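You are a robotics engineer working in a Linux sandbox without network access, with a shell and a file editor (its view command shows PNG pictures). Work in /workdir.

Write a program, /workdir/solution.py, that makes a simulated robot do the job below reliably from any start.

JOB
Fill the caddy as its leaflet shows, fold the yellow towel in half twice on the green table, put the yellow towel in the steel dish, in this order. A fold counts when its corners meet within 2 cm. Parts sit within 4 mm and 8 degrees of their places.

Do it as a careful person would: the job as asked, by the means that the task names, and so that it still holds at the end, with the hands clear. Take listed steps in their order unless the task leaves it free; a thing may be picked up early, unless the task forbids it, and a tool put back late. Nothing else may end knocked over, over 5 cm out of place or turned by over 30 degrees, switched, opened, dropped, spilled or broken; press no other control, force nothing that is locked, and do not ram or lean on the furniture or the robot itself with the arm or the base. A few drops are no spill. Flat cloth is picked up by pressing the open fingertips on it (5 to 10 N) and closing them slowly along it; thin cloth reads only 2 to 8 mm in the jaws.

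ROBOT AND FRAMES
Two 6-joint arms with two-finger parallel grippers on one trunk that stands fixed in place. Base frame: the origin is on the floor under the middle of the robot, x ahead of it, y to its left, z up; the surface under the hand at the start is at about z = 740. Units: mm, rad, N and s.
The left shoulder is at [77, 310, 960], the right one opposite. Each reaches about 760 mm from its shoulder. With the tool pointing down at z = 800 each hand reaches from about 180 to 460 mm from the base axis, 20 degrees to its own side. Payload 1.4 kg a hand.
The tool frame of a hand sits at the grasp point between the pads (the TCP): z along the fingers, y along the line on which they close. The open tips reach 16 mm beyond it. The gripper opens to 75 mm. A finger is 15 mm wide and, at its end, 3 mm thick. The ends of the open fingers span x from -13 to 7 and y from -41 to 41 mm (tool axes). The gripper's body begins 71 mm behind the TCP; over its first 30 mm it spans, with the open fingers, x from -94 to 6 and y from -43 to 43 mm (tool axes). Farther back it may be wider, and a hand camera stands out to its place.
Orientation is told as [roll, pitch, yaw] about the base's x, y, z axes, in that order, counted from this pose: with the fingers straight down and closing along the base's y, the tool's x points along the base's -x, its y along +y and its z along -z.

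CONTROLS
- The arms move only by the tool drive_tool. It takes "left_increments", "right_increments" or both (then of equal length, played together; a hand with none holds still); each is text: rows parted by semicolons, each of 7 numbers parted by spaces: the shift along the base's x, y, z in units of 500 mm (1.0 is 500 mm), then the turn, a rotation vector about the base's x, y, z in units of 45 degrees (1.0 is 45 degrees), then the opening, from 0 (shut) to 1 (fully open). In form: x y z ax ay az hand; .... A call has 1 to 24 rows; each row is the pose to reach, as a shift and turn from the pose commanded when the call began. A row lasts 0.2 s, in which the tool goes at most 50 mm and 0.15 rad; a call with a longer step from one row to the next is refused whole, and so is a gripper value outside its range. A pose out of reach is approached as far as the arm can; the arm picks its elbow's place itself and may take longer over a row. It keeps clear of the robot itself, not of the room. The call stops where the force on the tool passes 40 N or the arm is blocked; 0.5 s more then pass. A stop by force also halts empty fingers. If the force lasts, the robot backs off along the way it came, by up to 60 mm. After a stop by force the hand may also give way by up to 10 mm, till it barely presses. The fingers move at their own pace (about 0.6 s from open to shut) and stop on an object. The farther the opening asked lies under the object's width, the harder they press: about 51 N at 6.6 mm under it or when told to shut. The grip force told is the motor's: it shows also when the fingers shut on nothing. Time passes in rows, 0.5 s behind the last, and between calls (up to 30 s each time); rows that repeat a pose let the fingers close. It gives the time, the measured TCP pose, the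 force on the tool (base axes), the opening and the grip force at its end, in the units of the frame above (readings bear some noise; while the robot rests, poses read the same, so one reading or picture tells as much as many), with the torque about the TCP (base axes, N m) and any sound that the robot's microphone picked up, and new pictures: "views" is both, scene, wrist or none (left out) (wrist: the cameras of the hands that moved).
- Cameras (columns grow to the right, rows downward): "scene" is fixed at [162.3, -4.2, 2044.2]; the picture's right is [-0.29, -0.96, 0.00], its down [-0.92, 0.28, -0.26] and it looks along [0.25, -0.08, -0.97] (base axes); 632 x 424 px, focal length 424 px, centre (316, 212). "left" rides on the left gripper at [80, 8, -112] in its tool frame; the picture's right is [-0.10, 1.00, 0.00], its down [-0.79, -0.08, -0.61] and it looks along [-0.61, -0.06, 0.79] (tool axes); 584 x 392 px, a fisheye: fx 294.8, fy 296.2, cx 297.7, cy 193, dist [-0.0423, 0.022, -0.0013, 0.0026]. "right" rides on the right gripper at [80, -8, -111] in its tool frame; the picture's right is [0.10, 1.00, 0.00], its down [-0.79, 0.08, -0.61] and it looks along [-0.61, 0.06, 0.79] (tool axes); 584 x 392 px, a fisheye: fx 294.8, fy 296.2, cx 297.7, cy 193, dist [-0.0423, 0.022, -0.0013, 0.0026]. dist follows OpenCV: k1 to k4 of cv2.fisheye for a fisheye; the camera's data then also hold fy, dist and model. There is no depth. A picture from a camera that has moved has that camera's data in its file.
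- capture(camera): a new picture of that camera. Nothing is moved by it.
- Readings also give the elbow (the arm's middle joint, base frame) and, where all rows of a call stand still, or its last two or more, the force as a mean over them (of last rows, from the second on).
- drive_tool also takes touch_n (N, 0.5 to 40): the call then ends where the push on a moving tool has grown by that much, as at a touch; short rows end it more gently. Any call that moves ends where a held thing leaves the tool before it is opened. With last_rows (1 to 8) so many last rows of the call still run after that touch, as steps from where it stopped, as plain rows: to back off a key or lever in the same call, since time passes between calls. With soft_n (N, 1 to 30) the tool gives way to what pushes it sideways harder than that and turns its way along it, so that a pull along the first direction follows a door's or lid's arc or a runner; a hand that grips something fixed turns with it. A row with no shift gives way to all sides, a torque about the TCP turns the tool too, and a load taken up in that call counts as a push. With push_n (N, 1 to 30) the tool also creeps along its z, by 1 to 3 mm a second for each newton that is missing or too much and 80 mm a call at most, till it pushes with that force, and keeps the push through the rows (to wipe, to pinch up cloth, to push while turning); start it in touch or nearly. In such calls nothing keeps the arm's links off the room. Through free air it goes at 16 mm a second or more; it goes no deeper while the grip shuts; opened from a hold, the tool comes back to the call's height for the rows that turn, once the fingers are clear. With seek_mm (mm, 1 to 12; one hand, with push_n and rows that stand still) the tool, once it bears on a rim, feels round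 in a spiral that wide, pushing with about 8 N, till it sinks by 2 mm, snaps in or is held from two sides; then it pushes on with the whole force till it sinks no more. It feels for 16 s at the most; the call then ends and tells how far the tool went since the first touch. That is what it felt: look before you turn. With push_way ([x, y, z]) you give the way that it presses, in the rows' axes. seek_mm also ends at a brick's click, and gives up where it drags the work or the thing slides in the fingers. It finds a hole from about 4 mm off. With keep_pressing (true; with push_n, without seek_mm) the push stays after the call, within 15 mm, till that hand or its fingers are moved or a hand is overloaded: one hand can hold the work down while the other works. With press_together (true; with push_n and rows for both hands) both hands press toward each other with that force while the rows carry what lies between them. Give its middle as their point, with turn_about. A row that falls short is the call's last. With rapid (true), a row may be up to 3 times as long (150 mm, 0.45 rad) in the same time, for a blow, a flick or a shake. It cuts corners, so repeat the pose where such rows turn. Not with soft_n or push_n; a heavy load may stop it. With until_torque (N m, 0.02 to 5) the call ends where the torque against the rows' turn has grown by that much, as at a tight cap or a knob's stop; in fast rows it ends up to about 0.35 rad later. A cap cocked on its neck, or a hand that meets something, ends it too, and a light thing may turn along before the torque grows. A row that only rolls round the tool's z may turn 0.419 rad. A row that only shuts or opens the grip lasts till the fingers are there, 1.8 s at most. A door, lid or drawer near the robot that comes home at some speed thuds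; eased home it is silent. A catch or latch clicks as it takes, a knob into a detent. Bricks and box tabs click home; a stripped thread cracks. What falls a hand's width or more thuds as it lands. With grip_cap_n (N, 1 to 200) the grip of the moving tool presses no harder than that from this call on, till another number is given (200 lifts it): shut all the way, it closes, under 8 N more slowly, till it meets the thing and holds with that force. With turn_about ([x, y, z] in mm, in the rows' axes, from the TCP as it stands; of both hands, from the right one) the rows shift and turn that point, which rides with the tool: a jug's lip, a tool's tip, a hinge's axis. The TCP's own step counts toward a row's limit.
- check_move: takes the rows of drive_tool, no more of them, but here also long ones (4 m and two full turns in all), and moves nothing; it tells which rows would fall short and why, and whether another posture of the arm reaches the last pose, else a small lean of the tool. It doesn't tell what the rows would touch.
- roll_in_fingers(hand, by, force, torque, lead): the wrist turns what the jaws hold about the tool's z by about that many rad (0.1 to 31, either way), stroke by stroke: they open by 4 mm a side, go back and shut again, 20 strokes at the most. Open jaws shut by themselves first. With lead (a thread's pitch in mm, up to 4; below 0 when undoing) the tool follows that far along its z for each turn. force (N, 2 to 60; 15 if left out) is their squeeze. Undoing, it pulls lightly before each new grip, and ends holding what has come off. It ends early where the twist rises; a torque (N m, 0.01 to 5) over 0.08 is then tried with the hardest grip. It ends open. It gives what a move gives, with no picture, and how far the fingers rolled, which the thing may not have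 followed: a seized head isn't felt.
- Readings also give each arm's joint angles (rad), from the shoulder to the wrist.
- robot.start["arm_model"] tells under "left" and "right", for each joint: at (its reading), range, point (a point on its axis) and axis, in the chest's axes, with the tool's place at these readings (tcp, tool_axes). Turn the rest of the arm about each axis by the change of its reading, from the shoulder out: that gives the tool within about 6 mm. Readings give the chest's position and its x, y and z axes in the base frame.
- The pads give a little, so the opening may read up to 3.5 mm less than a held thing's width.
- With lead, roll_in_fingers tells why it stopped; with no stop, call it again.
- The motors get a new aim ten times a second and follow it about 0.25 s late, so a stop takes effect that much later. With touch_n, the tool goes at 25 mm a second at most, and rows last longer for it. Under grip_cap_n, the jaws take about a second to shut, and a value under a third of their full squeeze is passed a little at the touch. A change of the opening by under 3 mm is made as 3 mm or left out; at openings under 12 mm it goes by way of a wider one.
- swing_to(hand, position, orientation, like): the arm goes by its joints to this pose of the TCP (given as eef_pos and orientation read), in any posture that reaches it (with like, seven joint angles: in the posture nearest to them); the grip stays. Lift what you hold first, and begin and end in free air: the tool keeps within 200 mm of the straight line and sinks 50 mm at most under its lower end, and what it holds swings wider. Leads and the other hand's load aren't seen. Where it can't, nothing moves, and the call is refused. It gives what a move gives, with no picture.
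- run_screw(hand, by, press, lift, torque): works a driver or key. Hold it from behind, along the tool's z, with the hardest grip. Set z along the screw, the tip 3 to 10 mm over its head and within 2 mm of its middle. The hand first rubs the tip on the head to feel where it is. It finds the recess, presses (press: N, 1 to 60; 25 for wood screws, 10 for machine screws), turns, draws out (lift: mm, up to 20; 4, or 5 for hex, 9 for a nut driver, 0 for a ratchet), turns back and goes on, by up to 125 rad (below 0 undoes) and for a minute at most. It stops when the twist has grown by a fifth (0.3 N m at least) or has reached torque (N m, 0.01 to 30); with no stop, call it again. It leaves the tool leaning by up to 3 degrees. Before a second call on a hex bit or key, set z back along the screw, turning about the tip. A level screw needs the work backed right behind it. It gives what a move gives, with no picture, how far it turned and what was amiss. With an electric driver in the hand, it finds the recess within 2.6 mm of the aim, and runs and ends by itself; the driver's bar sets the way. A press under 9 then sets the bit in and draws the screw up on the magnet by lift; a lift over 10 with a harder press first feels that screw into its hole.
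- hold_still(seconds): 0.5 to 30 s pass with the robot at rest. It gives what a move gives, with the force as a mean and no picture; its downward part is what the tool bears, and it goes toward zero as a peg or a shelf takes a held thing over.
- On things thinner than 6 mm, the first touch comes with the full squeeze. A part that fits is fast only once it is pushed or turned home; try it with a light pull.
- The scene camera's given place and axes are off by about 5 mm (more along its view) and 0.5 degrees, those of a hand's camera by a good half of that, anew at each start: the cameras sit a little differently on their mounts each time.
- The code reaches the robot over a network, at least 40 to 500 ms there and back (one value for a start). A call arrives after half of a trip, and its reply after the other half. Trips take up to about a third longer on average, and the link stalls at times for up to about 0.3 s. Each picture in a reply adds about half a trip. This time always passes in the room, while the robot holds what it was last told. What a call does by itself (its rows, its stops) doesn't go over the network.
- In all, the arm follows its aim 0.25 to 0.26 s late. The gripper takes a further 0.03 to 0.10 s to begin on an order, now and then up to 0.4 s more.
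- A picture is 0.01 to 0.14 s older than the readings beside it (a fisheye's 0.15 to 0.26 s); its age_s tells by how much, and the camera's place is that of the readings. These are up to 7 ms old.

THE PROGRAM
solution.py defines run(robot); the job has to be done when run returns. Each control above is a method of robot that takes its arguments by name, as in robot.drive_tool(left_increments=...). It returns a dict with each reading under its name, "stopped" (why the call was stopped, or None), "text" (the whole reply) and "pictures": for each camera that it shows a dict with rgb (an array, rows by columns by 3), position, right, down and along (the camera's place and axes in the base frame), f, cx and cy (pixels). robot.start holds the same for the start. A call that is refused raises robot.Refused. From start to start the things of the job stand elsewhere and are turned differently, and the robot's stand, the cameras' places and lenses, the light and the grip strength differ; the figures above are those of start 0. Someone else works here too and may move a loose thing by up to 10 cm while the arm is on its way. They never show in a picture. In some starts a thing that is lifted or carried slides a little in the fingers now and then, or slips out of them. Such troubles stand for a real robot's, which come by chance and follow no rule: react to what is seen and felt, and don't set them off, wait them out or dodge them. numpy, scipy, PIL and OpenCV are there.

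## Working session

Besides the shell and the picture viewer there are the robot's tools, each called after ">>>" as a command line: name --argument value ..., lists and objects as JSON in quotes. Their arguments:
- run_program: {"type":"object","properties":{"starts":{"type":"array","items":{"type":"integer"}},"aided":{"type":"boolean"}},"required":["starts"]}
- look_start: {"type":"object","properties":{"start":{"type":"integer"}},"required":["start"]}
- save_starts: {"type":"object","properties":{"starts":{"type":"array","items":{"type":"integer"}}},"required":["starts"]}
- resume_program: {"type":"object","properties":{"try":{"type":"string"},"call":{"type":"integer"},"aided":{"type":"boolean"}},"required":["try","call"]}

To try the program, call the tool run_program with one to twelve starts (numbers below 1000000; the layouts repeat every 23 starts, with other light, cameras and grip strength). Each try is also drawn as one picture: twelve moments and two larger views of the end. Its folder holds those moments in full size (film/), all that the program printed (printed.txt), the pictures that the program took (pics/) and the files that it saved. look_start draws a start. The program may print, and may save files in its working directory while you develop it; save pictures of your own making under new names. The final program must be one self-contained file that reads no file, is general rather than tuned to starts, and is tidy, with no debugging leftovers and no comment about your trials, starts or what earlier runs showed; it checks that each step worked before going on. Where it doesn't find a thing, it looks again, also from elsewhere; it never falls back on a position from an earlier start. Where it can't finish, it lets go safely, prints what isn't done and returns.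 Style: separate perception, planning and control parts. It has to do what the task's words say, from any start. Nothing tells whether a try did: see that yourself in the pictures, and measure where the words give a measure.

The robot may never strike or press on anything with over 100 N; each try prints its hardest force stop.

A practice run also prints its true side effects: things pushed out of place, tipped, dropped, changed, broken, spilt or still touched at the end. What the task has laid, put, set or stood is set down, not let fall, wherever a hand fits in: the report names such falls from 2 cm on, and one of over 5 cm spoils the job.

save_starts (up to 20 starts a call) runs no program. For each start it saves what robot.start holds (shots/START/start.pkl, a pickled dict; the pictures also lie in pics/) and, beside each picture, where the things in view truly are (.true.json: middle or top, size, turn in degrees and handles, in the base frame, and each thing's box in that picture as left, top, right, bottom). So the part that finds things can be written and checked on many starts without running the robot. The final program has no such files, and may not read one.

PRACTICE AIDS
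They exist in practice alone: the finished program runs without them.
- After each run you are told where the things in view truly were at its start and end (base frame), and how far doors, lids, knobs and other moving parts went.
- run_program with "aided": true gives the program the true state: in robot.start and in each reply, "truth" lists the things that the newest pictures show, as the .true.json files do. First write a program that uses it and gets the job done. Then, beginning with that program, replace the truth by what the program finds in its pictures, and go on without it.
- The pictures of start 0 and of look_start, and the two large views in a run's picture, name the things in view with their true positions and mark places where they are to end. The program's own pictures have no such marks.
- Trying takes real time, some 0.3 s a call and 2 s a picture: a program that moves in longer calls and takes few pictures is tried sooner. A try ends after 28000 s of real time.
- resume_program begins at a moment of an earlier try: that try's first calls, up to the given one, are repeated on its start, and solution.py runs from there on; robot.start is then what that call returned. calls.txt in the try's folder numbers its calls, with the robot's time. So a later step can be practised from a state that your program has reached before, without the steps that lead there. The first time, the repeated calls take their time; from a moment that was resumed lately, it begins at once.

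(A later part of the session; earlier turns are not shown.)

```bash
cd /workdir && for s in 74 75 76 77 78 79 80 81; do echo "=== $s"; grep -E "MOVE|gap|widths|rect|== four|TROUBLE" runs/076_start$s/dbg.txt | sed -e 's/array//g' -e 's/  */ /g' | cut -c1-150; done
```

```text
=== 74
24 TROUBLE things have been moved near the bowl
36 TROUBLE the bowl has slipped out of the fingers
89 TROUBLE the bowl cannot be found
133 TROUBLE the bowl cannot be found
177 TROUBLE the bowl cannot be found
221 TROUBLE the bowl cannot be found
265 TROUBLE the bowl cannot be found
282 MOVE drag right behind 2/-0.3 [427, -371] [626, -412] None
307 MOVE drag right behind 1/-1.7 [380, -393] [405, 46] None
337 MOVE tug right behind 2/-1.5 [271, -172] [349, -203] [338.6 41.1 743. ]
360 widths [(3.5, True), (2.8, True)]
392 rect pairs [270,-55,743][7,-9,18] [297,-331,743][3,4,10] 1 (([ 372.6, -189.2, 743. ]), 0.06, ([201.2, 280.5]), 4)
392 MOVE unfold
435 MOVE tug right behind 3/-1.7 [329, -272] [449, -264] [352.5 -37.1 743. ]
458 widths [(7.7, False), (1.0, True)]
483 MOVE tug right behind 2/-1.8 [291, -179] [417, -350] [ 322. -125. 743.]
509 widths [(3.8, False), (2.4, True)]
533 MOVE tug left ahead 0/-1.2 [304, 100] [326, 90] [ 310.6 -161. 743. ]
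556 widths [(3.1, True), (2.1, True)]
591 rect pairs [318,-11,746][7,-12,4] [274,-284,743][-2,1,6] 1 (([ 383.1, -168.4, 743. ]), -0.2, ([199.2, 283. ]), 4)
591 MOVE unfold
633 MOVE tug right behind 2/-1.8 [326, -221] [327, -281] [329.8 -33.6 743. ]
655 widths [(2.4, True), (2.4, True)]
697 rect pairs [256,-56,743][-2,-6,13] [246,-330,743][-2,1,6] 1 (([ 338.4, -197.2, 743. ]), -0.04, ([200.7, 281.9]), 4)
697 MOVE unfold
=== 75
181 MOVE drag right behind 2/-1.0 [432, -241] [632, -268] None
206 MOVE drag right behind 1/-1.6 [386, -287] [415, 55] None
229 MOVE tug right behind 2/-1.9 [295, -166] [359, -269] [303.2 -33. 743. ]
250 widths [(2.8, True), (2.5, True)]
281 rect pairs [275,79,743][0,-12,6] [306,-193,743][1,1,6] 1 (([391.2, -48.5, 743. ]), 0.09, ([202.5, 276.2]), 5)
284 gap left [2.2 8. ] [-31. -81. 271.]
287 gap right [3.5 2. ] [-26. -2. 270.]
287 MOVE unfold
320 MOVE drag right ahead -/0.4 [677, 1] [465, -227] None
343 MOVE drag right ahead -/-1.8 [574, -40] [476, 50] None
365 MOVE tug right behind -/-1.2 [365, -183] [466, -222] [370.7 5.3 743. ]
387 widths [(6.2, True), (6.0, True)]
409 MOVE tug left ahead 3/-2.0 [353, 5] [374, -5] [ 339.5 -255.7 743. ]
431 widths [(2.8, True), (2.6, True)]
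462 rect pairs [320,74,743][-8,-13,8] [327,-200,743][-1,-5,13] 1 (([421.2, -62.9, 743. ]), 0.06, ([199., 282.]), 5)
465 gap left [ 0.2 10.8] [-50. -44. 231.]
468 gap right [2. 1.5] [-27. -0. 270.]
503 == four 1032[323,-192,743] [-2,-5,13] [10,-3,21] [8,29,43] max 35
507 rect four 1032[323,-192,743] [-2,-5,13] [10,-3,21] [8,29,43] max 35 2 (([ 420.3, -116.2, 743. ]), 0.02, ([198.3, 156.2]), 7)
510 gap right [15.5 33.2] [-24. -4. 269.]
510 MOVE back
532 rect pairs [301,105,749][24,-277,14] [325,-166,743][-1,-5,11] 1 (([408.9, -42.1, 743. ]), -0.04, ([204.8, 231.8]), 30)
532 MOVE unfold
574 TROUBLE the right hand does not get hold of the towel's corner
581 rect pairs [289,96,748][34,-266,15] [326,-174,743][-3,14,10] 1 (([404.7, -41.8, 743. ]), 0.02, ([202.4, 241.7]), 33)
581 MOVE unfold
646 MOVE drag right ahead 0/-2.2 [395, -249] [493, 56] None
668 MOVE tug right behind 3/-0.8 [458, -178] [562, -253] [408.2 -57.7 743. ]
681 TROUBLE the left hand cannot get at the towel
692 MOVE tug left ahead 0/-1.2 [343, -149] [384, -22] [ 447.6 -262. 743. ]
716 widths [(5.0, True), (2.5, True)]
=== 76
180 MOVE drag right behind 2/-0.7 [489, -364] [692, -372] None
205 MOVE drag right ahead 1/-1.4 [452, -406] [495, 50] None
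231 MOVE tug right behind 2/-1.6 [346, -143] [408, -310] [339.8 -76.6 743. ]
252 widths [(2.9, True), (2.4, True)]
283 rect pairs [307,91,743][-5,-16,7] [311,-185,743][2,3,12] 1 (([406.5, -49.2, 743. ]), 0.01, ([200.3, 281.8]), 5)
286 gap left [ 1. 11.8] [ 52. -86. 270.]
289 gap right [5.5 5.2] [-26. -2. 270.]
323 == four 3210[311,-183,743] [1,2,7] [-11,11,16] [-9,23,19] max 25
327 rect four 3210[311,-183,743] [1,2,7] [-11,11,16] [-9,23,19] max 25 2 (([ 403. , -112.4, 743. ]), -0.02, ([204.6, 145.9]), 4)
330 gap right [ 0. 23.] [-25. -6. 272.]
330 MOVE back
352 rect pairs [292,91,743][2,-64,6] [317,-156,743][1,2,10] 1 (([396. , -24.5, 743. ]), 0.16, ([199. , 256.7]), 11)
352 MOVE unfold
435 MOVE tug left ahead 0/-1.7 [363, -22] [385, -29] [ 416.7 -277.6 743. ]
455 widths [(2.4, True), (2.6, True)]
496 rect pairs [287,82,743][-2,-10,7] [277,-194,743][1,-3,10] 1 (([378.7, -62. , 743. ]), -0.05, ([201. , 279.2]), 7)
499 gap left [ 0.5 10.8] [-29. -72. 231.]
502 gap right [4.5 2. ] [-22. -5. 270.]
535 == four 2301[274,-190,743] [1,-2,6] [-7,-2,12] [2,9,23] max 14
539 rect four 2301[274,-190,743] [1,-2,6] [-7,-2,12] [2,9,23] max 14 2 (([ 371.6, -129.8, 743. ]), -0.05, ([201.9, 147.2]), 6)
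542 gap right [12. 13.5] [-25. -4. 273.]
572 rect four 2301[498,-512,747] [1,-1,6] [-9,-1,13] [1,9,22] max 14 2 (([ 392.3, -570.3, 750. ]), 3.01, ([205.3, 150.4]), 7)
575 gap right [12. 16.5] [-49. -74. 232.]
=== 77
195 MOVE drag right behind 2/-0.8 [410, -239] [616, -268] None
217 MOVE drag right behind 1/-1.0 [366, -277] [414, 55] None
241 MOVE tug right behind 2/-1.0 [331, -185] [478, -295] [ 295.9 -126.7 743. ]
262 widths [(3.4, True), (2.4, True)]
293 rect pairs [309,107,743][0,-10,18] [305,-167,743][8,0,6] 1 (([399.6, -33.8, 743. ]), -0.01, ([203.1, 278.2]), 5)
296 gap left [3. 7.8] [ 55. -88. 271.]
299 gap right [10.2 2. ] [-21. -8. 270.]
299 MOVE unfold
339 MOVE tug right behind 3/-1.7 [365, -268] [486, -246] [392.9 -18.5 743. ]
362 widths [(4.4, True), (2.4, True)]
414 MOVE pair ('-/3.0', [314, -6]) ('2/-1.6', [250, -207])
432 widths [(4.1, False), (4.1, False)]
454 MOVE tug left ahead 0/-1.5 [398, -44] [416, -53] [ 369. -302.9 743. ]
477 widths [(2.7, True), (2.4, True)]
507 rect pairs [326,75,743][-31,-15,18] [330,-196,743][-33,-6,19] 1 (([377.1, -66.2, 743. ]), -0.04, ([183.9, 280.9]), 7)
507 MOVE unfold
543 MOVE pair ('1/-1.3', [413, -195]) ('-/-1.3', [676, -308])
561 widths [(4.1, False), (3.4, False)]
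583 MOVE haul right [532, -170] [367, -71]
599 MOVE drag right behind -/-0.5 [461, -206] [637, -104] None
624 MOVE drag right ahead 2/-2.0 [436, -202] [438, 124] None
643 MOVE pair ('2/-0.8', [408, 133]) ('-/-1.5', [383, -151])
661 widths [(3.4, False), (4.1, False)]
682 MOVE tug right behind 1/-1.1 [375, 82] [279, -167] [360.1 62.3 743. ]
704 widths [(4.1, True), (3.7, True)]
=== 78
72 TROUBLE the bowl does not go into its seat
210 MOVE drag right behind 2/-0.8 [489, -358] [685, -298] None
233 MOVE drag right ahead 1/-1.3 [466, -415] [494, -14] None
259 MOVE tug right behind -/-0.8 [477, -268] [586, -336] [ 412.2 -156.7 743. ]
282 widths [(4.4, False), (4.2, True)]
303 MOVE tug right behind 3/-1.8 [312, -248] [450, -284] [372.5 -51.1 743. ]
326 widths [(4.2, False), (2.3, True)]
350 MOVE pair ('0/1.5', [585, 45]) ('3/-1.0', [577, -218])
366 widths [(4.4, False), (2.5, False)]
386 MOVE tug right behind 2/-2.0 [298, -171] [435, -291] [286.5 -96.1 743. ]
412 widths [(3.6, False), (3.8, True)]
429 MOVE tug right behind 1/-1.6 [368, -231] [532, -333] [ 318.9 -186.8 743. ]
452 widths [(4.6, False), (2.5, True)]
469 MOVE pair ('-/-1.3', [580, 45]) ('2/-1.9', [360, -207])
487 widths [(6.5, False), (3.6, False)]
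507 MOVE pair ('3/-1.2', [572, 69]) ('-/-2.0', [452, -236])
525 widths [(3.8, False), (5.0, False)]
542 MOVE haul right [499, -77] [367, -155]
558 MOVE drag right ahead -/-1.0 [539, -226] [640, -100] None
582 MOVE drag right behind 3/-1.4 [438, 19] [316, 117] None
610 MOVE pair ('3/-0.5', [310, 141]) ('-/-0.6', [566, -60])
627 widths [(4.2, False), (8.8, False)]
644 MOVE haul right [483, -102] [369, -154]
660 MOVE pair ('3/-0.3', [485, -74]) ('-/-0.6', [538, -227])
677 widths [(5.0, False), (4.4, False)]
702 MOVE pair ('3/-0.3', [590, 6]) ('-/-0.2', [553, -256])
720 widths [(4.6, False), (3.8, False)]
=== 79
74 TROUBLE the fingers have not got round the wax
182 MOVE drag right behind 2/-0.9 [481, -297] [678, -265] None
203 MOVE drag right behind 1/-1.8 [445, -350] [415, 56] None
226 MOVE tug right behind 2/-1.4 [324, -170] [398, -265] [316.2 -37. 743. ]
247 widths [(2.8, True), (3.1, True)]
278 rect pairs [309,70,743][-7,-13,1] [339,-206,743][-1,5,12] 1 (([419.7, -56.5, 743. ]), 0.11, ([201., 280.]), 8)
281 gap left [ 0. 11.5] [-25. -71. 229.]
284 gap right [4. 4.2] [-27. 1. 269.]
315 == four 3210[336,-200,743] [-3,3,5] [-7,5,20] [3,16,21] max 16
319 rect four 3210[336,-200,743] [-3,3,5] [-7,5,20] [3,16,21] max 16 2 (([ 422.1, -115.7, 743. ]), 0.1, ([201.2, 150.9]), 4)
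322 gap right [ 8.5 17. ] [-27. -1. 271.]
353 rect four 3210[478,-383,747] [-6,4,4] [-14,7,18] [7,30,20] max 31 2 (([ 394.6, -454.1, 750. ]), -3.13, ([208.6, 151.8]), 8)
356 gap right [22.2 26.2] [-82. 2. 230.]
356 MOVE back
377 rect pairs [526,-164,744][1,22,0] [480,100,749][18,19,6] 1 (([409.4, -60.9, 743. ]), -2.97, ([195.9, 291.6]), 6)
377 MOVE unfold
420 MOVE tug left ahead 1/-1.0 [283, -9] [307, -12] [ 338.9 -264. 743. ]
442 widths [(2.8, True), (4.0, True)]
473 rect pairs [321,67,743][7,-26,5] [338,-208,743][0,-2,11] 1 (([426. , -63.4, 743. ]), 0.07, ([202.3, 279.7]), 6)
476 gap left [6.5 7.5] [-50. -40. 230.]
479 gap right [4.2 1.8] [-27. -1. 269.]
511 == four 3210[336,-206,743] [1,-4,5] [-7,-4,19] [1,3,24] max 11
515 rect four 3210[336,-206,743] [1,-4,5] [-7,-4,19] [1,3,24] max 11 2 (([ 424.4, -127.5, 743. ]), 0.09, ([200. , 146.9]), 6)
518 gap right [7.5 9. ] [-27. -2. 270.]
549 rect four 3210[487,-411,747] [-3,-1,5] [-14,-7,16] [-6,19,19] max 28 2 (([ 398.8, -462.6, 750. ]), 2.99, ([208.6, 149.6]), 10)
552 gap right [ 5.5 32. ] [-72. -73. 270.]
552 MOVE back
574 rect pairs [466,95,746][-14,31,11] [453,81,743][4,261,33] 1 (([393.4, -34. , 743. ]), 3.13, ([182.6, 234.8]), 25)
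574 MOVE unfold
616 MOVE tug right behind 2/-1.9 [342, -294] [539, -403] [ 328.6 -252.6 743. ]
630 TROUBLE the hem's other corner does not lie free
647 MOVE drag right behind 1/-1.2 [350, -279] [464, 60] None
671 MOVE tug right behind 2/-1.7 [372, -160] [458, -288] [387. -53.3 743. ]
694 widths [(4.3, True), (3.1, True)]
=== 80
159 TROUBLE the flask does not go into its seat
196 MOVE drag right behind 2/-0.7 [442, -253] [667, -274] None
221 MOVE drag right behind 1/-1.8 [417, -276] [465, 60] None
245 MOVE tug right behind 2/-1.5 [397, -205] [476, -292] [364.2 -78.8 743. ]
262 TROUBLE the hem's other corner does not lie free
272 MOVE pair ('1/-2.2', [324, -212]) ('2/-1.8', [480, -332])
280 TROUBLE the left hand has no free way
292 MOVE pair ('-/0.2', [578, 36]) ('1/-1.5', [323, -211])
310 widths [(4.5, False), (3.2, False)]
334 MOVE tug left ahead 0/-1.1 [532, 108] [608, 202] [491.7 -13.9 743. ]
360 widths [(2.9, True), (6.2, False)]
384 MOVE drag right behind 3/-1.2 [472, -8] [322, -156] None
408 MOVE pair ('0/-0.8', [462, 74]) ('3/-1.0', [262, -117])
425 widths [(3.5, False), (3.2, False)]
449 MOVE tug right behind 2/-1.7 [408, -177] [426, -161] [367.8 80.7 743. ]
470 widths [(2.5, True), (3.2, True)]
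498 rect pairs [332,73,743][-35,-13,22] [313,-200,743][-21,-5,24] 1 (([366.9, -65.9, 743. ]), -0.05, ([186.6, 285.7]), 5)
498 MOVE unfold
551 MOVE tug left ahead 0/-1.6 [398, 116] [480, 211] [365.7 -9.2 743. ]
574 widths [(2.3, True), (2.6, True)]
605 rect pairs [312,73,743][-5,-11,10] [330,-203,744][4,-1,8] 1 (([406.3, -58.4, 743. ]), 0.06, ([202. , 283.5]), 5)
608 gap left [ 2. 10.] [-34. -78. 272.]
611 gap right [7. 2.2] [-25. -0. 270.]
648 == four 2301[323,-192,744] [5,-4,5] [0,3,13] [9,14,20] max 19
652 rect four 2301[323,-192,744] [5,-4,5] [0,3,13] [9,14,20] max 19 2 (([ 403.8, -112.4, 743. ]), 0.04, ([200.7, 150.9]), 5)
655 gap right [11.2 20. ] [-25. -3. 272.]
655 MOVE back
676 rect pairs [319,114,743][-22,-266,13] [312,-155,744][5,-4,5] 1 (([390.4, -28.4, 743. ]), -0.11, ([196.4, 250.3]), 47)
676 MOVE unfold
=== 81
182 MOVE drag right behind 2/-1.3 [505, -464] [658, -477] None
207 MOVE drag right ahead 1/-1.2 [423, -484] [492, 22] None
237 MOVE tug right behind -/-0.2 [349, -191] [427, -319] [333.6 -94. 743. ]
258 widths [(4.3, False), (3.8, False)]
283 MOVE tug left ahead 0/-0.9 [310, -51] [334, -55] [ 365.8 -305.7 743. ]
304 widths [(2.2, True), (2.4, True)]
335 rect pairs [306,53,743][-2,-10,9] [296,-223,743][-1,-3,10] 1 (([409.6, -82.6, 743. ]), -0.03, ([201.2, 280.8]), 4)
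338 gap left [2. 9.2] [ -1. -85. 231.]
341 gap right [2. 2.] [-27. 0. 267.]
375 == four 2301[294,-219,743] [-2,-3,6] [-1,-11,11] [-3,0,21] max 11
379 rect four 2301[294,-219,743] [-2,-3,6] [-1,-11,11] [-3,0,21] max 11 2 (([ 406.1, -149. , 743. ]), -0.0, ([204.1, 155.3]), 5)
382 gap right [ 0. 13.5] [-28. -1. 270.]
414 rect four 2301[527,-601,747] [-2,1,6] [-4,-5,12] [1,8,21] max 14 2 (([ 451.3, -615.6, 750. ]), 2.77, ([219.6, 144.8]), 23)
414 MOVE back
437 rect pairs [459,20,743][-5,236,13] [468,27,746][5,1,12] 1 (([414.5, -51.7, 743. ]), 2.82, ([179.7, 196.8]), 33)
437 MOVE pair ('0/-0.6', [479, 41]) ('2/-0.9', [482, -215])
455 widths [(3.8, False), (4.3, False)]
480 MOVE drag right ahead -/-1.2 [673, 14] [504, 31] None
502 MOVE drag right ahead 0/0.5 [537, 67] [325, 41] None
527 MOVE pair ('2/-1.2', [523, 10]) ('-/-0.8', [519, -175])
545 widths [(3.6, False), (4.1, False)]
570 MOVE pair ('1/-1.9', [439, -19]) ('-/-0.7', [708, -240])
588 widths [(2.6, False), (4.8, False)]
610 MOVE drag right ahead 0/-1.0 [381, -253] [281, -46] None
634 MOVE pair ('0/-1.1', [263, -30]) ('2/-2.0', [702, -235])
652 widths [(4.1, False), (4.3, False)]
678 MOVE tug right behind 3/-1.4 [444, -66] [418, -244] [466.8 -4.1 743. ]
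701 widths [(2.9, True), (2.9, True)]
```

```bash
cd /workdir && for s in 70 71 72 73 76 79 81; do echo "=== $s"; awk '/ stow /{p=1} p{print} /rect four/{if(p)p=0}' runs/076_start$s/dbg.txt | sed -e 's/array//g' -e 's/  */ /g' | cut -c1-200; done; grep -n "class Page" -A 75 src/e_cloth.py
```

```text
=== 70
552 stow 1.0 True [0.35, 0.19, 0.19, 0.19, 0.19, 0.19, 0.19, 0.26, 0.61, 0.2]
555 edge right [-0.5 -9.2 0. ]
561 pinch right 52.0 10.0 tilt 15.73 width 8.4
563 pinched four 0123[274,-183,743] [4,-6,6] [-8,-2,9] [-7,12,19] max 21 tips [356. -96. 762.] dish [ 395. -585.]
572 saved r572
578 rect four 0213[501,-541,747] [-16,0,5] [2,0,6] [-15,23,16] max 29 2 (([ 395.1, -584.5, 750. ]), 2.86, ([211.1, 148.3]), 8)
=== 71
626 stow 1.0 True [0.35, 0.19, 0.19, 0.05, 0.35, 0.22, 0.19, 0.19, 0.26, 0.61, 0.19]
629 edge right [ 0.6 -13.2 0. ]
635 pinch right 52.0 10.0 tilt 13.84 width 8.4
637 pinched four 2301[298,-198,743] [0,-4,5] [-4,-11,13] [-5,2,20] max 13 tips [ 364. -115. 762.] dish [ 395. -385.]
647 saved r647
650 rect four 2301[492,-328,747] [-1,2,5] [-9,-5,12] [-7,-1,21] max 11 2 (([ 394.8, -380.3, 750. ]), 3.05, ([214.3, 145.4]), 6)
=== 72
736 stow 1.0 True [0.44, 0.19, 0.22, 0.31, 0.24, 0.19, 0.19, 0.19, 0.19, 0.19, 0.56, 0.61]
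740 edge right [ 0.1 -2.8 0. ]
746 pinch right 52.0 10.0 tilt 17.88 width 7.5
748 pinched four 3210[335,-255,743] [-19,1,2] [-5,3,12] [-8,15,12] max 19 tips [ 398. -152. 763.] dish [ 295. -635.]
758 saved r758
761 rect four 3210[364,-533,747] [-19,1,4] [-3,0,12] [-21,27,17] max 34 2 (([ 302.7, -612.5, 750. ]), -3.09, ([206.6, 148.2]), 11)
=== 73
375 stow 1.0 True [0.35, 0.19, 0.09, 0.35, 0.2, 0.19, 0.19, 0.19, 0.61, 0.51]
379 edge right [-0.1 -3. 0. ]
385 pinch right 52.0 10.0 tilt 13.84 width 8.1
387 pinched four 2301[317,-185,743] [0,-3,8] [-2,-1,14] [0,12,25] max 15 tips [391. -86. 759.] dish [ 395. -535.]
396 saved r396
399 rect four 2301[516,-481,747] [-1,-2,8] [-1,-5,15] [9,11,26] max 18 2 (([ 406.4, -520.8, 750. ]), 2.87, ([202. , 141.7]), 6)
693 stow 1.0 True [0.53, 0.19, 0.09, 0.35, 0.22, 0.19, 0.19, 0.19, 0.56, 0.61]
697 edge right [ 0.3 -2.5 0. ]
702 pinch right 52.0 10.0 tilt 17.88 width 8.6
704 pinched four 3210[309,-171,743] [0,-5,5] [2,-4,16] [6,13,18] max 19 tips [376. -69. 764.] dish [ 395. -535.]
714 saved r714
717 rect four 3210[510,-485,747] [-3,1,5] [-11,6,14] [-2,17,17] max 17 2 (([ 405.1, -521.2, 750. ]), 2.84, ([210.4, 141.8]), 7)
=== 76
548 stow 1.0 True [0.4, 0.19, 0.19, 0.19, 0.19, 0.19, 0.19, 0.19, 0.26, 0.61, 0.2]
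551 edge right [-0.1 -3.2 0. ]
557 pinch right 52.0 10.0 tilt 15.73 width 8.4
559 pinched four 2301[274,-178,743] [1,-3,6] [-8,-1,12] [2,8,24] max 13 tips [358. -91. 761.] dish [ 395. -585.]
569 saved r569
572 rect four 2301[498,-512,747] [1,-1,6] [-9,-1,13] [1,9,22] max 14 2 (([ 392.3, -570.3, 750. ]), 3.01, ([205.3, 150.4]), 7)
=== 79
328 stow 1.0 True [0.53, 0.19, 0.09, 0.09, 0.31, 0.19, 0.19, 0.19, 0.26, 0.61, 0.19]
332 edge right [ 0.8 -7.9 0. ]
338 pinch right 52.0 10.0 tilt 17.88 width 7.4
340 pinched four 3210[335,-191,743] [-4,3,5] [-9,7,19] [2,16,19] max 16 tips [399. -84. 762.] dish [ 395. -485.]
350 saved r350
353 rect four 3210[478,-383,747] [-6,4,4] [-14,7,18] [7,30,20] max 31 2 (([ 394.6, -454.1, 750. ]), -3.13, ([208.6, 151.8]), 8)
524 stow 1.0 True [0.35, 0.19, 0.09, 0.1, 0.28, 0.19, 0.19, 0.19, 0.56, 0.61]
528 edge right [ 0.9 -9.8 0. ]
534 pinch right 52.0 10.0 tilt 12.3 width 7.8
536 pinched four 3210[335,-193,743] [0,-4,5] [-8,-3,17] [-2,4,19] max 10 tips [400. -98. 760.] dish [ 395. -485.]
546 saved r546
549 rect four 3210[487,-411,747] [-3,-1,5] [-14,-7,16] [-6,19,19] max 28 2 (([ 398.8, -462.6, 750. ]), 2.99, ([208.6, 149.6]), 10)
=== 81
388 stow 1.0 True [0.53, 0.19, 0.14, 0.31, 0.22, 0.19, 0.19, 0.19, 0.19, 0.61, 0.51]
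391 edge right [ -0. -15.7 0. ]
396 pinch right 52.0 10.0 tilt 17.88 width 8.4
398 pinched four 2301[292,-209,743] [-2,-3,6] [-1,-11,11] [-3,2,22] max 13 tips [ 387. -120. 761.] dish [ 395. -635.]
408 saved r408
414 rect four 2301[527,-601,747] [-2,1,6] [-4,-5,12] [1,8,21] max 14 2 (([ 451.3, -615.6, 750. ]), 2.77, ([219.6, 144.8]), 23)
121:class Page:
122-    """The second fold: the left side of the once folded towel is turned over onto its right side, like a page.
123-
124-    The right hand has that side by the hems and the left one farther on. They lean apart to make room, and past
125-    the top the left one lets go. Stops are (across, height, the right hand's cant) from the corner that stays.
126-    """
127-
128-    HOLDS = {"right": 42.0, "left": 165.0}
129-    RISING, FALLING = ((232.0, 75.0, 0.3), (175.0, 128.0, 0.3)), ((120.0, 120.0, 0.45), (85.0, 92.0, 0.7))
130-    LAYING = ((52.0, 48.0, 0.9), (32.0, 24.0, 0.9))
131-
132-    def __init__(self, planner, folded):
133-        self.planner, self.base = planner, Pose(at_height(folded.corner(-1, -1).point, TABLE_Z), folded.frame.R)
134-        self.pinch = Pinch("right", folded.corner(-1, 1), "behind", BY_EDGE[2], rim=CLOTH_Z + LAYER / 2)
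135-        edge = self.base @ Pose((self.HOLDS["left"], folded.size[1] + 5.0, 0.0), rot_z(-math.pi / 2))
136-        self.scoop = Scoop("left", edge, self.hand("left", edge.to_world(Scoop.START), -Scoop.CANT, Scoop.OPENING))
137-
138-    def hand(self, side, point, cant, opening=36.0):
139-        pose = self.planner.hand_at(side, point, bearing(self.base.R[:, 0]), cant=cant, most=0.4)
140-        return pose if self.planner.free(side, pose, opening) else None
141-
142-    def at(self, side, across, height, cant):
143-        return self.hand(side, self.base.to_world((self.HOLDS[side], across, height)), cant)
144-
145-    def both(self, across, height, cant):
146-        """The two hands at a stop, or None."""
147-        for more in np.arange(0.0, 0.5, 0.05):
148-            hands = {"right": self.at("right", across, height, cant + more / 2),
149-                     "left": self.at("left", across, height, -Scoop.CANT - more)}
150-            if None not in hands.values() and self.planner.apart(hands, 36.0 if height < 100.0 > across else 5.0):
151-                return hands
152-        return None
153-
154-    def is_feasible(self):
155-        return bool(self.scoop.pose and self.planner.pinch_hand(self.pinch) and all(self.at("right", *stop) for stop in self.LAYING)
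156-                    and all(self.both(*stop) for stop in self.FALLING + self.RISING))
157-
158-    def result(self):
159-        return Rectangle(self.base @ Pose((*TWICE_FOLDED / 2, CLOTH_Z - TABLE_Z), np.eye(3)), TWICE_FOLDED)
160-
161-
162-class Drag:
163-    """A corner's way over the table, as the poses of the hand that has pinched it.
164-
165-    With `partner`, the hand keeps its hold, and the hem's other corner is expected there.
166-    """
167-
168-    def __init__(self, pinch, way, cost=0.0, partner=None):
169-        self.pinch, self.way, self.cost, self.partner = pinch, way, cost, partner
170-        self.point = pinch.point
171-
172-
173-# The twice folded towel is drawn by its spine, which is held this far from the opposite side (its tail) and this high.
174-# It can turn about its tail and go straight ahead. The spine passes the dish's rim through these stops (ahead, height, lean):
175-# the hand leans back by as much as the tail droops, else the outer layers would creep forward.
176-SLIDE_ARM, SLIDE_HEIGHT = 116.0, 20.0
177-ENTRY = ((-45.0, 45.0, 0.45), (5.0, 64.0, 0.75), (45.0, 58.0, 0.8), (70.0, 38.0, 0.8), (95.0, 20.0, 0.8), (128.0, 15.0, 0.7),
178-         (152.0, 14.0, 0.0))
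179-
180-
181-def tail_of(folded):
182-    """The frame on the table at the middle of the twice folded towel's open side, with x toward its spine."""
183-    return Pose(at_height(folded.frame.to_world((0.0, -folded.size[1] / 2, 0.0)), TABLE_Z), folded.frame.R @ rot_z(math.pi / 2))
184-
185-
186-def with_tail(tail):
187-    return Rectangle(tail @ Pose((TWICE_FOLDED[1] / 2, 0.0, CLOTH_Z - TABLE_Z), rot_z(-math.pi / 2)), TWICE_FOLDED)
188-
189-
190-class Slide:
191-    """The twice folded towel's way, as the poses of the hand that has pinched its spine; it may end short of the dish."""
192-
193-    def __init__(self, pinch, way, result, complete):
194-        self.pinch, self.way, self.result, self.complete = pinch, way, result, complete
195-
196-
```

```bash
cd /workdir && grep -n "def spine_pinch" -B3 -A 85 src/e_cloth.py; grep -n "ENTRY\|SLIDE_HEIGHT\|SPINE\|class Slide" src/e_cloth.py | head -20; sed -n 1,75p src/e_cloth.py
```

```text
571-            way.append(pose)
572-        return Slide(pinch, way, with_tail(self.gate() @ Pose((DISH_HALF[1] - TWICE_FOLDED[1] / 2, 0.0, 0.0), np.eye(3))), True)
573-
574:    def spine_pinch(self, folded, sense, toes):
575-        """The least oblique pinch of the spine's middle that the right hand can make nearly upright; or None."""
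576-        for toe in toes:
577-            pinch = Pinch("right", folded.corner(1, 1), "ahead", BY_SPINE, sense, 0.0, toe)
578-            pose = self.pinch_hand(pinch)
579-            if pose and tilt_of(pose) < 0.35 and self.sighting("right", pose, pinch.opening):
580-                return pinch
581-        return None
582-
583-    def stowing(self, folded, holds=2):
584-        """The first of at most so many slides that take the twice folded towel into the dish; or None."""
585-        pinches = [self.spine_pinch(folded, 1.0, np.arange(0.0, -0.66, -0.05)), self.spine_pinch(folded, -1.0, [0.0])]
586-        pinches = list(filter(None, pinches))
587-        for track in self.tracks(folded) if pinches else ():
588-            slide = max((self.slide_by(pinch, folded, track) for pinch in pinches), key=lambda slide: len(slide.way))
589-            ends = (Rectangle(slide.result.frame.shifted((play, 0.0, 0.0)), TWICE_FOLDED) for play in (18.0, 0.0))
590-            if slide.complete or holds > 1 and len(slide.way) > 3 and all(self.stowing(end, holds - 1) for end in ends):
591-                return slide
592-        return None
54:BY_SPINE = [Grasp(3, opening, 8.0, force, TWICE_FOLDED[0] / 2) for opening, force in ((52.0, 10.0), (56.0, 12.0), (60.0, 14.0))]
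176:SLIDE_ARM, SLIDE_HEIGHT = 116.0, 20.0
177:ENTRY = ((-45.0, 45.0, 0.45), (5.0, 64.0, 0.75), (45.0, 58.0, 0.8), (70.0, 38.0, 0.8), (95.0, 20.0, 0.8), (128.0, 15.0, 0.7),
190:class Slide:
558:                       if not inbound or gate.to_local(tail.to_world((SLIDE_ARM, 0.0, 0.0)))[0] < ENTRY[0][0] - 10.0]
563:        stops = [(tail @ Pose((SLIDE_ARM, 0.0, SLIDE_HEIGHT), np.eye(3)), 0.0) for tail in track]
564:        for stop, back in stops + [(self.gate() @ Pose((ahead, 0.0, height), np.eye(3)), back) for ahead, height, back in ENTRY]:
577:            pinch = Pinch("right", folded.corner(1, 1), "ahead", BY_SPINE, sense, 0.0, toe)
from e_transfer import *  # build: drop

# ======================================================================================
# Planning: pinching, dragging and folding cloth
# ======================================================================================
SIGHT_DISTANCE = 90.0
OUTWARD = {"left": 1.0, "right": -1.0}
INWARD_HEM = {"left": "ahead", "right": "behind"}
# Dragged by a corner, the bulk of the cloth follows this far behind, with the short hem at this angle to it.
TRAIL, TRAIL_ANGLE = 200.0, 0.6


def tilt_of(pose):
    """The angle between the pose's z axis and the vertical."""
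    return math.acos(min(1.0, abs(pose.R[2, 2])))


def polyline(points, spacing):
    """Points along the straight lines through these, at most `spacing` apart, without the first one."""
    return np.vstack([np.linspace(start, end, 2 + int(np.linalg.norm(end - start) / spacing))[1:]
                      for start, end in zip(points[:-1], points[1:])])


def trail(path, bulk):
    """Where the bulk of the cloth is while a corner goes along the path."""
    places = []
    for point in path:
        bulk = point + (bulk - point) * min(1.0, TRAIL / (np.linalg.norm(bulk - point) + 1e-6))
        places.append(bulk)
    return np.array(places)


def first_found(choices):
    return next((choice for choice in choices if choice is not None), None)


class Grasp:
    """A way to pinch so many layers: the fingers' opening and push, and how far the outer tip stands beyond the edge.

    If it does, it stands on the table and turns the edge up; else both tips gather a ridge.
    """

    def __init__(self, layers, opening, out, force, inset=None):
        self.layers, self.opening, self.out, self.force = layers, opening, out, force
        inner = LAYER * layers * 0.55
        self.height, self.cant = (inner / 2, math.asin(inner / opening)) if out > 0.0 else (1.0 + LAYER * (layers - 1), 0.0)
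        self.inset = inset or 8.0 + 8.0 * layers
        self.least = 2.6 * layers - 1.4


# By layers, in the order in which they are tried.
BY_EDGE = {1: [Grasp(1, 40.0, 10.0, 7.0), Grasp(1, 48.0, 10.0, 8.0), Grasp(1, 52.0, 12.0, 10.0)],
           2: [Grasp(2, 48.0, 10.0, 11.0, 42.0), Grasp(2, 52.0, 12.0, 12.0, 42.0), Grasp(2, 58.0, 12.0, 13.0, 42.0)]}
BY_SPINE = [Grasp(3, opening, 8.0, force, TWICE_FOLDED[0] / 2) for opening, force in ((52.0, 10.0), (56.0, 12.0), (60.0, 14.0))]
FROM_TOP = [Grasp(1, 40.0, -8.0, 6.0), Grasp(1, 48.0, -8.0, 7.0), Grasp(1, 56.0, -8.0, 8.0)]
WELL_INSIDE = [Grasp(1, 40.0, -20.0, 6.0, 32.0), Grasp(1, 50.0, -20.0, 7.5, 32.0)]
# By the layers that are to stay below: the upper one of two, or the upper two of four.
UPPER_HALF = {1: [Grasp(1, opening, -12.0, force, 28.0) for opening, force in ((40.0, 5.0), (36.0, 3.0), (44.0, 6.5))],
              2: [Grasp(2, opening, -12.0, force, 70.0) for opening, force in ((44.0, 6.0), (50.0, 8.0))]}
# A ridge of a single layer reads no more than this, and an edge no more than that.
SINGLE_RIDGE, SINGLE_EDGE = 7.2, 5.0


def grasp_lists(corner):
    """The series of grasps by which the corner may be taken, the best first."""
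    if corner.under:
        return [UPPER_HALF[corner.under]]
    return [BY_EDGE[1][:1] + FROM_TOP] * int(corner.flaw < FLAT_FLAW) + [FROM_TOP, WELL_INSIDE]


class Pinch:
    """Two fingertips that close across a corner's hem "ahead" or "behind", by the first of these grasps.

    The hand looks along that hem (sense 1) or back (sense -1), turned by `toe` and with its tips tilted by `tilt`.
    """
```

```bash
cd /workdir && for s in 70 71 72 73 75 76 79 80 81; do echo "=== $s"; awk '/ held /{p=1} /pinch right (48|52|58).0 1[123]/{print} p{print} / out /{p=0}' runs/076_start$s/dbg.txt | grep -E "pinch|staying|laid|out |held| near " | sed -e 's/array//g' -e 's/  */ /g' | cut -c1-130; done
```

```text
=== 70
510 pinch right 48.0 11.0 tilt 7.86 width 7.2
510 held pairs [287,60,777][-8,-17,12] [274,-191,743][5,-5,11] tips [318. 46. 760.]
522 staying [ 272.5 -202.5 740. ] [-3.2 -0.5 0. ]
525 near four 0123[274,-191,743] [5,-6,11] [7,37,92] [5,61,102] max 67 tips [ 312. -120. 831.] [ 434. -116. 835.]
531 staying [ 269.3 -202.9 740. ] [1.5 7.5 0. ]
531 laid four 0123[275,-193,743] [5,-6,9] [-1,-5,23] [6,13,37] max 19 tips [ 312. -171. 764.]
535 laid2 four 0123[275,-193,743] [5,-5,7] [4,-4,18] [8,16,34] max 21 tips [ 314. -164. 763.]
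539 out four 0123[275,-195,743] [4,-6,7] [-6,-3,10] [-7,12,19] max 21 tips
=== 71
336 pinch right 48.0 11.0 tilt 8.36 width 4.5
336 held pairs [323,84,765][-13,-25,27] [293,-167,743][2,-3,6] tips [342. 61. 760.]
348 staying [ 292.1 -188.2 740. ] [-5.2 8. 0. ]
351 near four 3210[293,-167,743] [2,-3,6] [7,46,100] [23,84,105] max 89 tips [335. -98. 832.] [ 457. -103. 835.]
357 staying [ 287.2 -180. 740. ] [1.5 1. 0. ]
357 laid four 3210[295,-172,743] [2,-4,5] [4,-2,28] [24,28,40] max 38 tips [ 331. -150. 764.]
361 out four 3210[294,-174,743] [2,-3,5] [3,-4,17] [8,16,28] max 20 tips
585 pinch right 48.0 11.0 tilt 7.86 width 6.8
585 held pairs [313,60,757][-11,-18,40] [297,-204,743][2,-4,5] tips [339. 31. 762.]
597 staying [ 295. -223. 740.] [-4.5 5.5 0. ]
600 near four 2310[297,-205,743] [2,-3,5] [17,98,103] [17,40,106] max 102 tips [ 333. -134. 830.] [ 453. -131. 832.]
605 staying [ 290.4 -217.6 740. ] [-0.5 4. 0. ]
605 laid four 2310[297,-209,743] [2,-3,5] [15,45,40] [12,-5,41] max 50 tips [ 331. -186. 764.]
609 laid2 four 2310[297,-208,743] [2,-4,5] [14,47,41] [14,-4,42] max 52 tips [ 333. -180. 765.]
613 out four 2301[297,-209,743] [1,-4,5] [-2,-12,13] [-4,0,21] max 12 tips
=== 72
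457 cut stopped in row 7 (right hand): the held thing left the tool; the commanded pose is now the measured one []
459 pinch right 60.0 8.0 tilt 5.7 width 7.6
478 pinch right 40.0 6.0 tilt 0.0 width 3.1
499 pinch right 40.0 7.0 tilt 9.75 width 3.9
521 pinch right 40.0 7.0 tilt 17.72 width 2.9
531 pinch left 40.0 6.0 tilt 31.35 width 3.8
560 pinch right 40.0 7.0 tilt 4.71 width 3.6
567 cut None ["right hand out of reach, approached as far as the arm can: row 8 (row 8: the arm can't take that pose from this pos
699 pinch right 48.0 11.0 tilt 7.86 width 4.2
699 held pairs [316,-20,785][10,11,1] [335,-256,743][-20,4,2] tips [353. -12. 759.]
711 staying [ 330.4 -267.6 740. ] [-13.8 3.2 0. ]
714 near four 3210[335,-256,743] [-20,4,2] [1,41,87] [6,53,99] max 55 tips [ 353. -180. 831.] [ 475. -165. 837.]
719 staying [ 316.4 -265.4 740. ] [0. 3.5 0. ]
719 laid four 3210[335,-259,743] [-20,3,2] [-1,4,13] [-5,13,25] max 20 tips [ 356. -230. 765.]
723 out four 3210[335,-260,743] [-19,2,1] [-5,4,12] [-8,14,13] max 19 tips
=== 73
335 pinch right 48.0 11.0 tilt 11.6 width 7.0
335 held pairs [347,70,767][-17,-9,17] [314,-184,743][1,-3,10] tips [356. 54. 760.]
346 staying [ 309.2 -193.6 740. ] [-4. 2.2 0. ]
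349 near four 2310[314,-184,743] [1,-4,10] [25,92,91] [2,47,97] max 99 tips [ 350. -110. 831.] [ 471. -109. 829.]
354 staying [ 305.2 -191.3 740. ] [0.5 4. 0. ]
354 laid four 2301[315,-189,743] [1,-3,9] [-2,3,25] [25,41,34] max 50 tips [ 348. -161. 764.]
358 laid2 four 2301[317,-189,743] [1,-4,10] [-3,7,29] [24,46,33] max 55 tips [ 350. -156. 764.]
362 out four 2301[316,-190,743] [0,-4,8] [-2,-2,16] [0,13,27] max 17 tips
581 pinch right 48.0 11.0 tilt 11.6 width 6.2
581 held pairs [317,65,761][24,3,11] [309,-182,745][-1,-5,5] tips [350. 56. 760.]
592 staying [ 302.5 -192. 740. ] [-3. 0.5 0. ]
595 near four 3210[309,-183,745] [-1,-4,5] [-5,60,97] [19,68,101] max 74 tips [ 345. -108. 831.] [ 466. -109. 835.]
601 staying [ 299.6 -191.4 740. ] [0.5 5. 0. ]
601 laid four 3210[310,-188,745] [0,-5,6] [-7,10,28] [16,17,33] max 27 tips [ 342. -160. 764.]
605 laid2 four 3210[311,-188,745] [-1,-5,7] [-8,11,29] [16,20,33] max 30 tips [ 342. -155. 764.]
609 out four 3210[310,-189,744] [0,-5,5] [-11,6,17] [0,15,21] max 20 tips
653 pinch right 48.0 11.0 tilt 9.7 width 6.2
653 held pairs [324,67,781][-8,-11,8] [312,-178,745][0,-5,5] tips [339. 59. 758.]
664 staying [ 301.3 -181.8 740. ] [ 1.8 -5. 0. ]
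667 near four 3210[312,-178,745] [0,-5,5] [7,45,103] [14,56,103] max 63 tips [342. -99. 833.] [465. -95. 836.]
672 staying [ 303.2 -186.7 740. ] [1.2 4. 0. ]
672 laid four 3210[315,-184,745] [1,-5,5] [4,0,32] [11,10,36] max 18 tips [ 344. -153. 764.]
676 laid2 four 3210[315,-184,745] [1,-5,5] [7,0,31] [14,11,35] max 21 tips [ 347. -149. 765.]
680 out four 3210[314,-186,744] [0,-5,5] [4,-4,15] [5,13,19] max 19 tips
=== 75
476 pinch right 48.0 11.0 tilt 9.7 width 5.7
476 held pairs [327,51,757][-3,-16,38] [323,-190,743][-2,-4,13] tips [361. 44. 759.]
487 staying [ 330.3 -209.5 740. ] [-5.5 5.5 0. ]
490 near four 1032[323,-190,743] [-2,-5,13] [8,35,99] [8,77,104] max 82 tips [ 362. -117. 833.] [ 483. -107. 833.]
495 staying [ 324.5 -204.4 740. ] [-0.2 6. 0. ]
495 laid four 1032[323,-191,743] [-2,-5,12] [12,-4,18] [11,25,37] max 32 tips [ 364. -170. 765.]
499 laid2 four 1032[323,-191,743] [-2,-4,13] [12,-2,21] [13,29,39] max 36 tips [ 364. -163. 765.]
503 out four 1032[323,-192,743] [-2,-5,13] [10,-2,21] [7,29,43] max 35 tips
=== 76
298 pinch right 48.0 11.0 tilt 9.7 width 4.3
298 held pairs [302,77,763][18,-2,7] [308,-177,743][2,2,12] tips [346. 62. 761.]
310 staying [ 307.9 -191.2 740. ] [-3.5 5.8 0. ]
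313 near four 3210[308,-178,743] [2,2,12] [-8,65,95] [10,78,100] max 79 tips [ 346. -102. 832.] [467. -97. 834.]
319 staying [ 304.4 -185.5 740. ] [ 2.5 -1.5 0. ]
319 laid four 3210[311,-183,743] [2,2,9] [-10,16,26] [9,26,33] max 28 tips [ 347. -153. 765.]
323 out four 3210[311,-183,743] [1,2,7] [-11,11,16] [-9,23,19] max 25 tips
511 pinch right 48.0 11.0 tilt 7.86 width 7.7
511 held pairs [301,73,768][-11,-5,15] [273,-184,743][1,-3,10] tips [325. 50. 760.]
523 staying [ 271.5 -196.5 740. ] [-3.5 2.5 0. ]
526 near four 2301[272,-183,743] [1,-2,10] [7,44,99] [10,72,102] max 75 tips [ 315. -112. 833.] [ 436. -116. 835.]
531 staying [ 268.1 -193.9 740. ] [2. 1.5 0. ]
531 laid four 2301[274,-187,743] [2,-3,8] [0,-2,26] [5,24,33] max 27 tips [ 311. -163. 764.]
535 out four 2301[274,-190,743] [1,-2,6] [-7,-2,12] [2,9,23] max 14 tips
=== 79
291 pinch right 48.0 11.0 tilt 7.86 width 4.3
291 held pairs [319,53,778][-14,-7,1] [336,-198,743][-3,4,10] tips [344. 48. 763.]
303 staying [ 334.6 -206.4 740. ] [-1.5 3.8 0. ]
306 near four 3210[336,-198,743] [-2,5,11] [2,55,97] [13,71,101] max 72 tips [ 367. -116. 831.] [ 488. -100. 833.]
311 staying [ 332.7 -202.8 740. ] [-0.5 2. 0. ]
311 laid four 3210[337,-199,743] [-2,3,8] [-2,10,32] [12,18,32] max 21 tips [ 370. -168. 763.]
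315 out four 3210[336,-200,743] [-3,3,5] [-7,5,20] [3,16,21] max 16 tips
488 pinch right 48.0 11.0 tilt 8.36 width 6.8
488 held pairs [331,57,758][-13,-5,28] [335,-199,743][-1,-2,10] tips [359. 41. 762.]
499 staying [ 334.5 -209.7 740. ] [-2. 1.5 0. ]
502 near four 3201[335,-199,743] [-1,-2,10] [14,98,98] [-6,63,109] max 101 tips [ 370. -122. 831.] [ 491. -111. 835.]
507 staying [ 332.4 -208.3 740. ] [-0.5 3. 0. ]
507 laid four 3210[336,-203,743] [0,-2,9] [-7,2,29] [12,48,36] max 52 tips [ 372. -173. 765.]
511 out four 3210[336,-206,743] [1,-4,5] [-7,-4,19] [1,3,24] max 11 tips
=== 80
620 pinch right 48.0 11.0 tilt 7.86 width 4.4
620 held pairs [329,61,775][-10,-12,13] [323,-191,744][5,-3,7] tips [343. 48. 765.]
631 staying [ 314.7 -206.4 740. ] [-6.5 8.8 0. ]
634 near four 2301[323,-190,744] [4,-3,7] [4,54,98] [14,76,103] max 80 tips [ 346. -113. 833.] [ 467. -102. 834.]
640 staying [ 307.6 -198.1 740. ] [0.2 4.8 0. ]
640 laid four 2301[324,-192,744] [4,-3,7] [2,4,24] [13,24,34] max 29 tips [ 347. -165. 764.]
644 laid2 four 2301[323,-191,744] [4,-3,6] [4,6,22] [13,28,34] max 33 tips [ 347. -159. 763.]
648 out four 2301[323,-192,744] [5,-4,5] [0,3,13] [9,14,20] max 19 tips
=== 81
350 pinch right 48.0 11.0 tilt 8.36 width 8.4
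350 held pairs [315,45,754][-9,-8,27] [294,-214,743][-2,-3,9] tips [350. 27. 757.]
362 staying [ 305.4 -220.3 740. ] [-1.5 2.8 0. ]
365 near four 2310[294,-214,743] [-2,-3,10] [17,94,106] [9,46,110] max 99 tips [ 349. -135. 833.] [ 470. -137. 837.]
371 staying [ 304. -217.5 740. ] [0.2 3. 0. ]
371 laid four 2301[295,-217,743] [-2,-2,10] [4,-3,36] [11,41,39] max 45 tips [ 346. -186. 764.]
375 out four 2301[294,-219,743] [-2,-3,6] [-1,-11,11] [-3,0,21] max 11 tips
```

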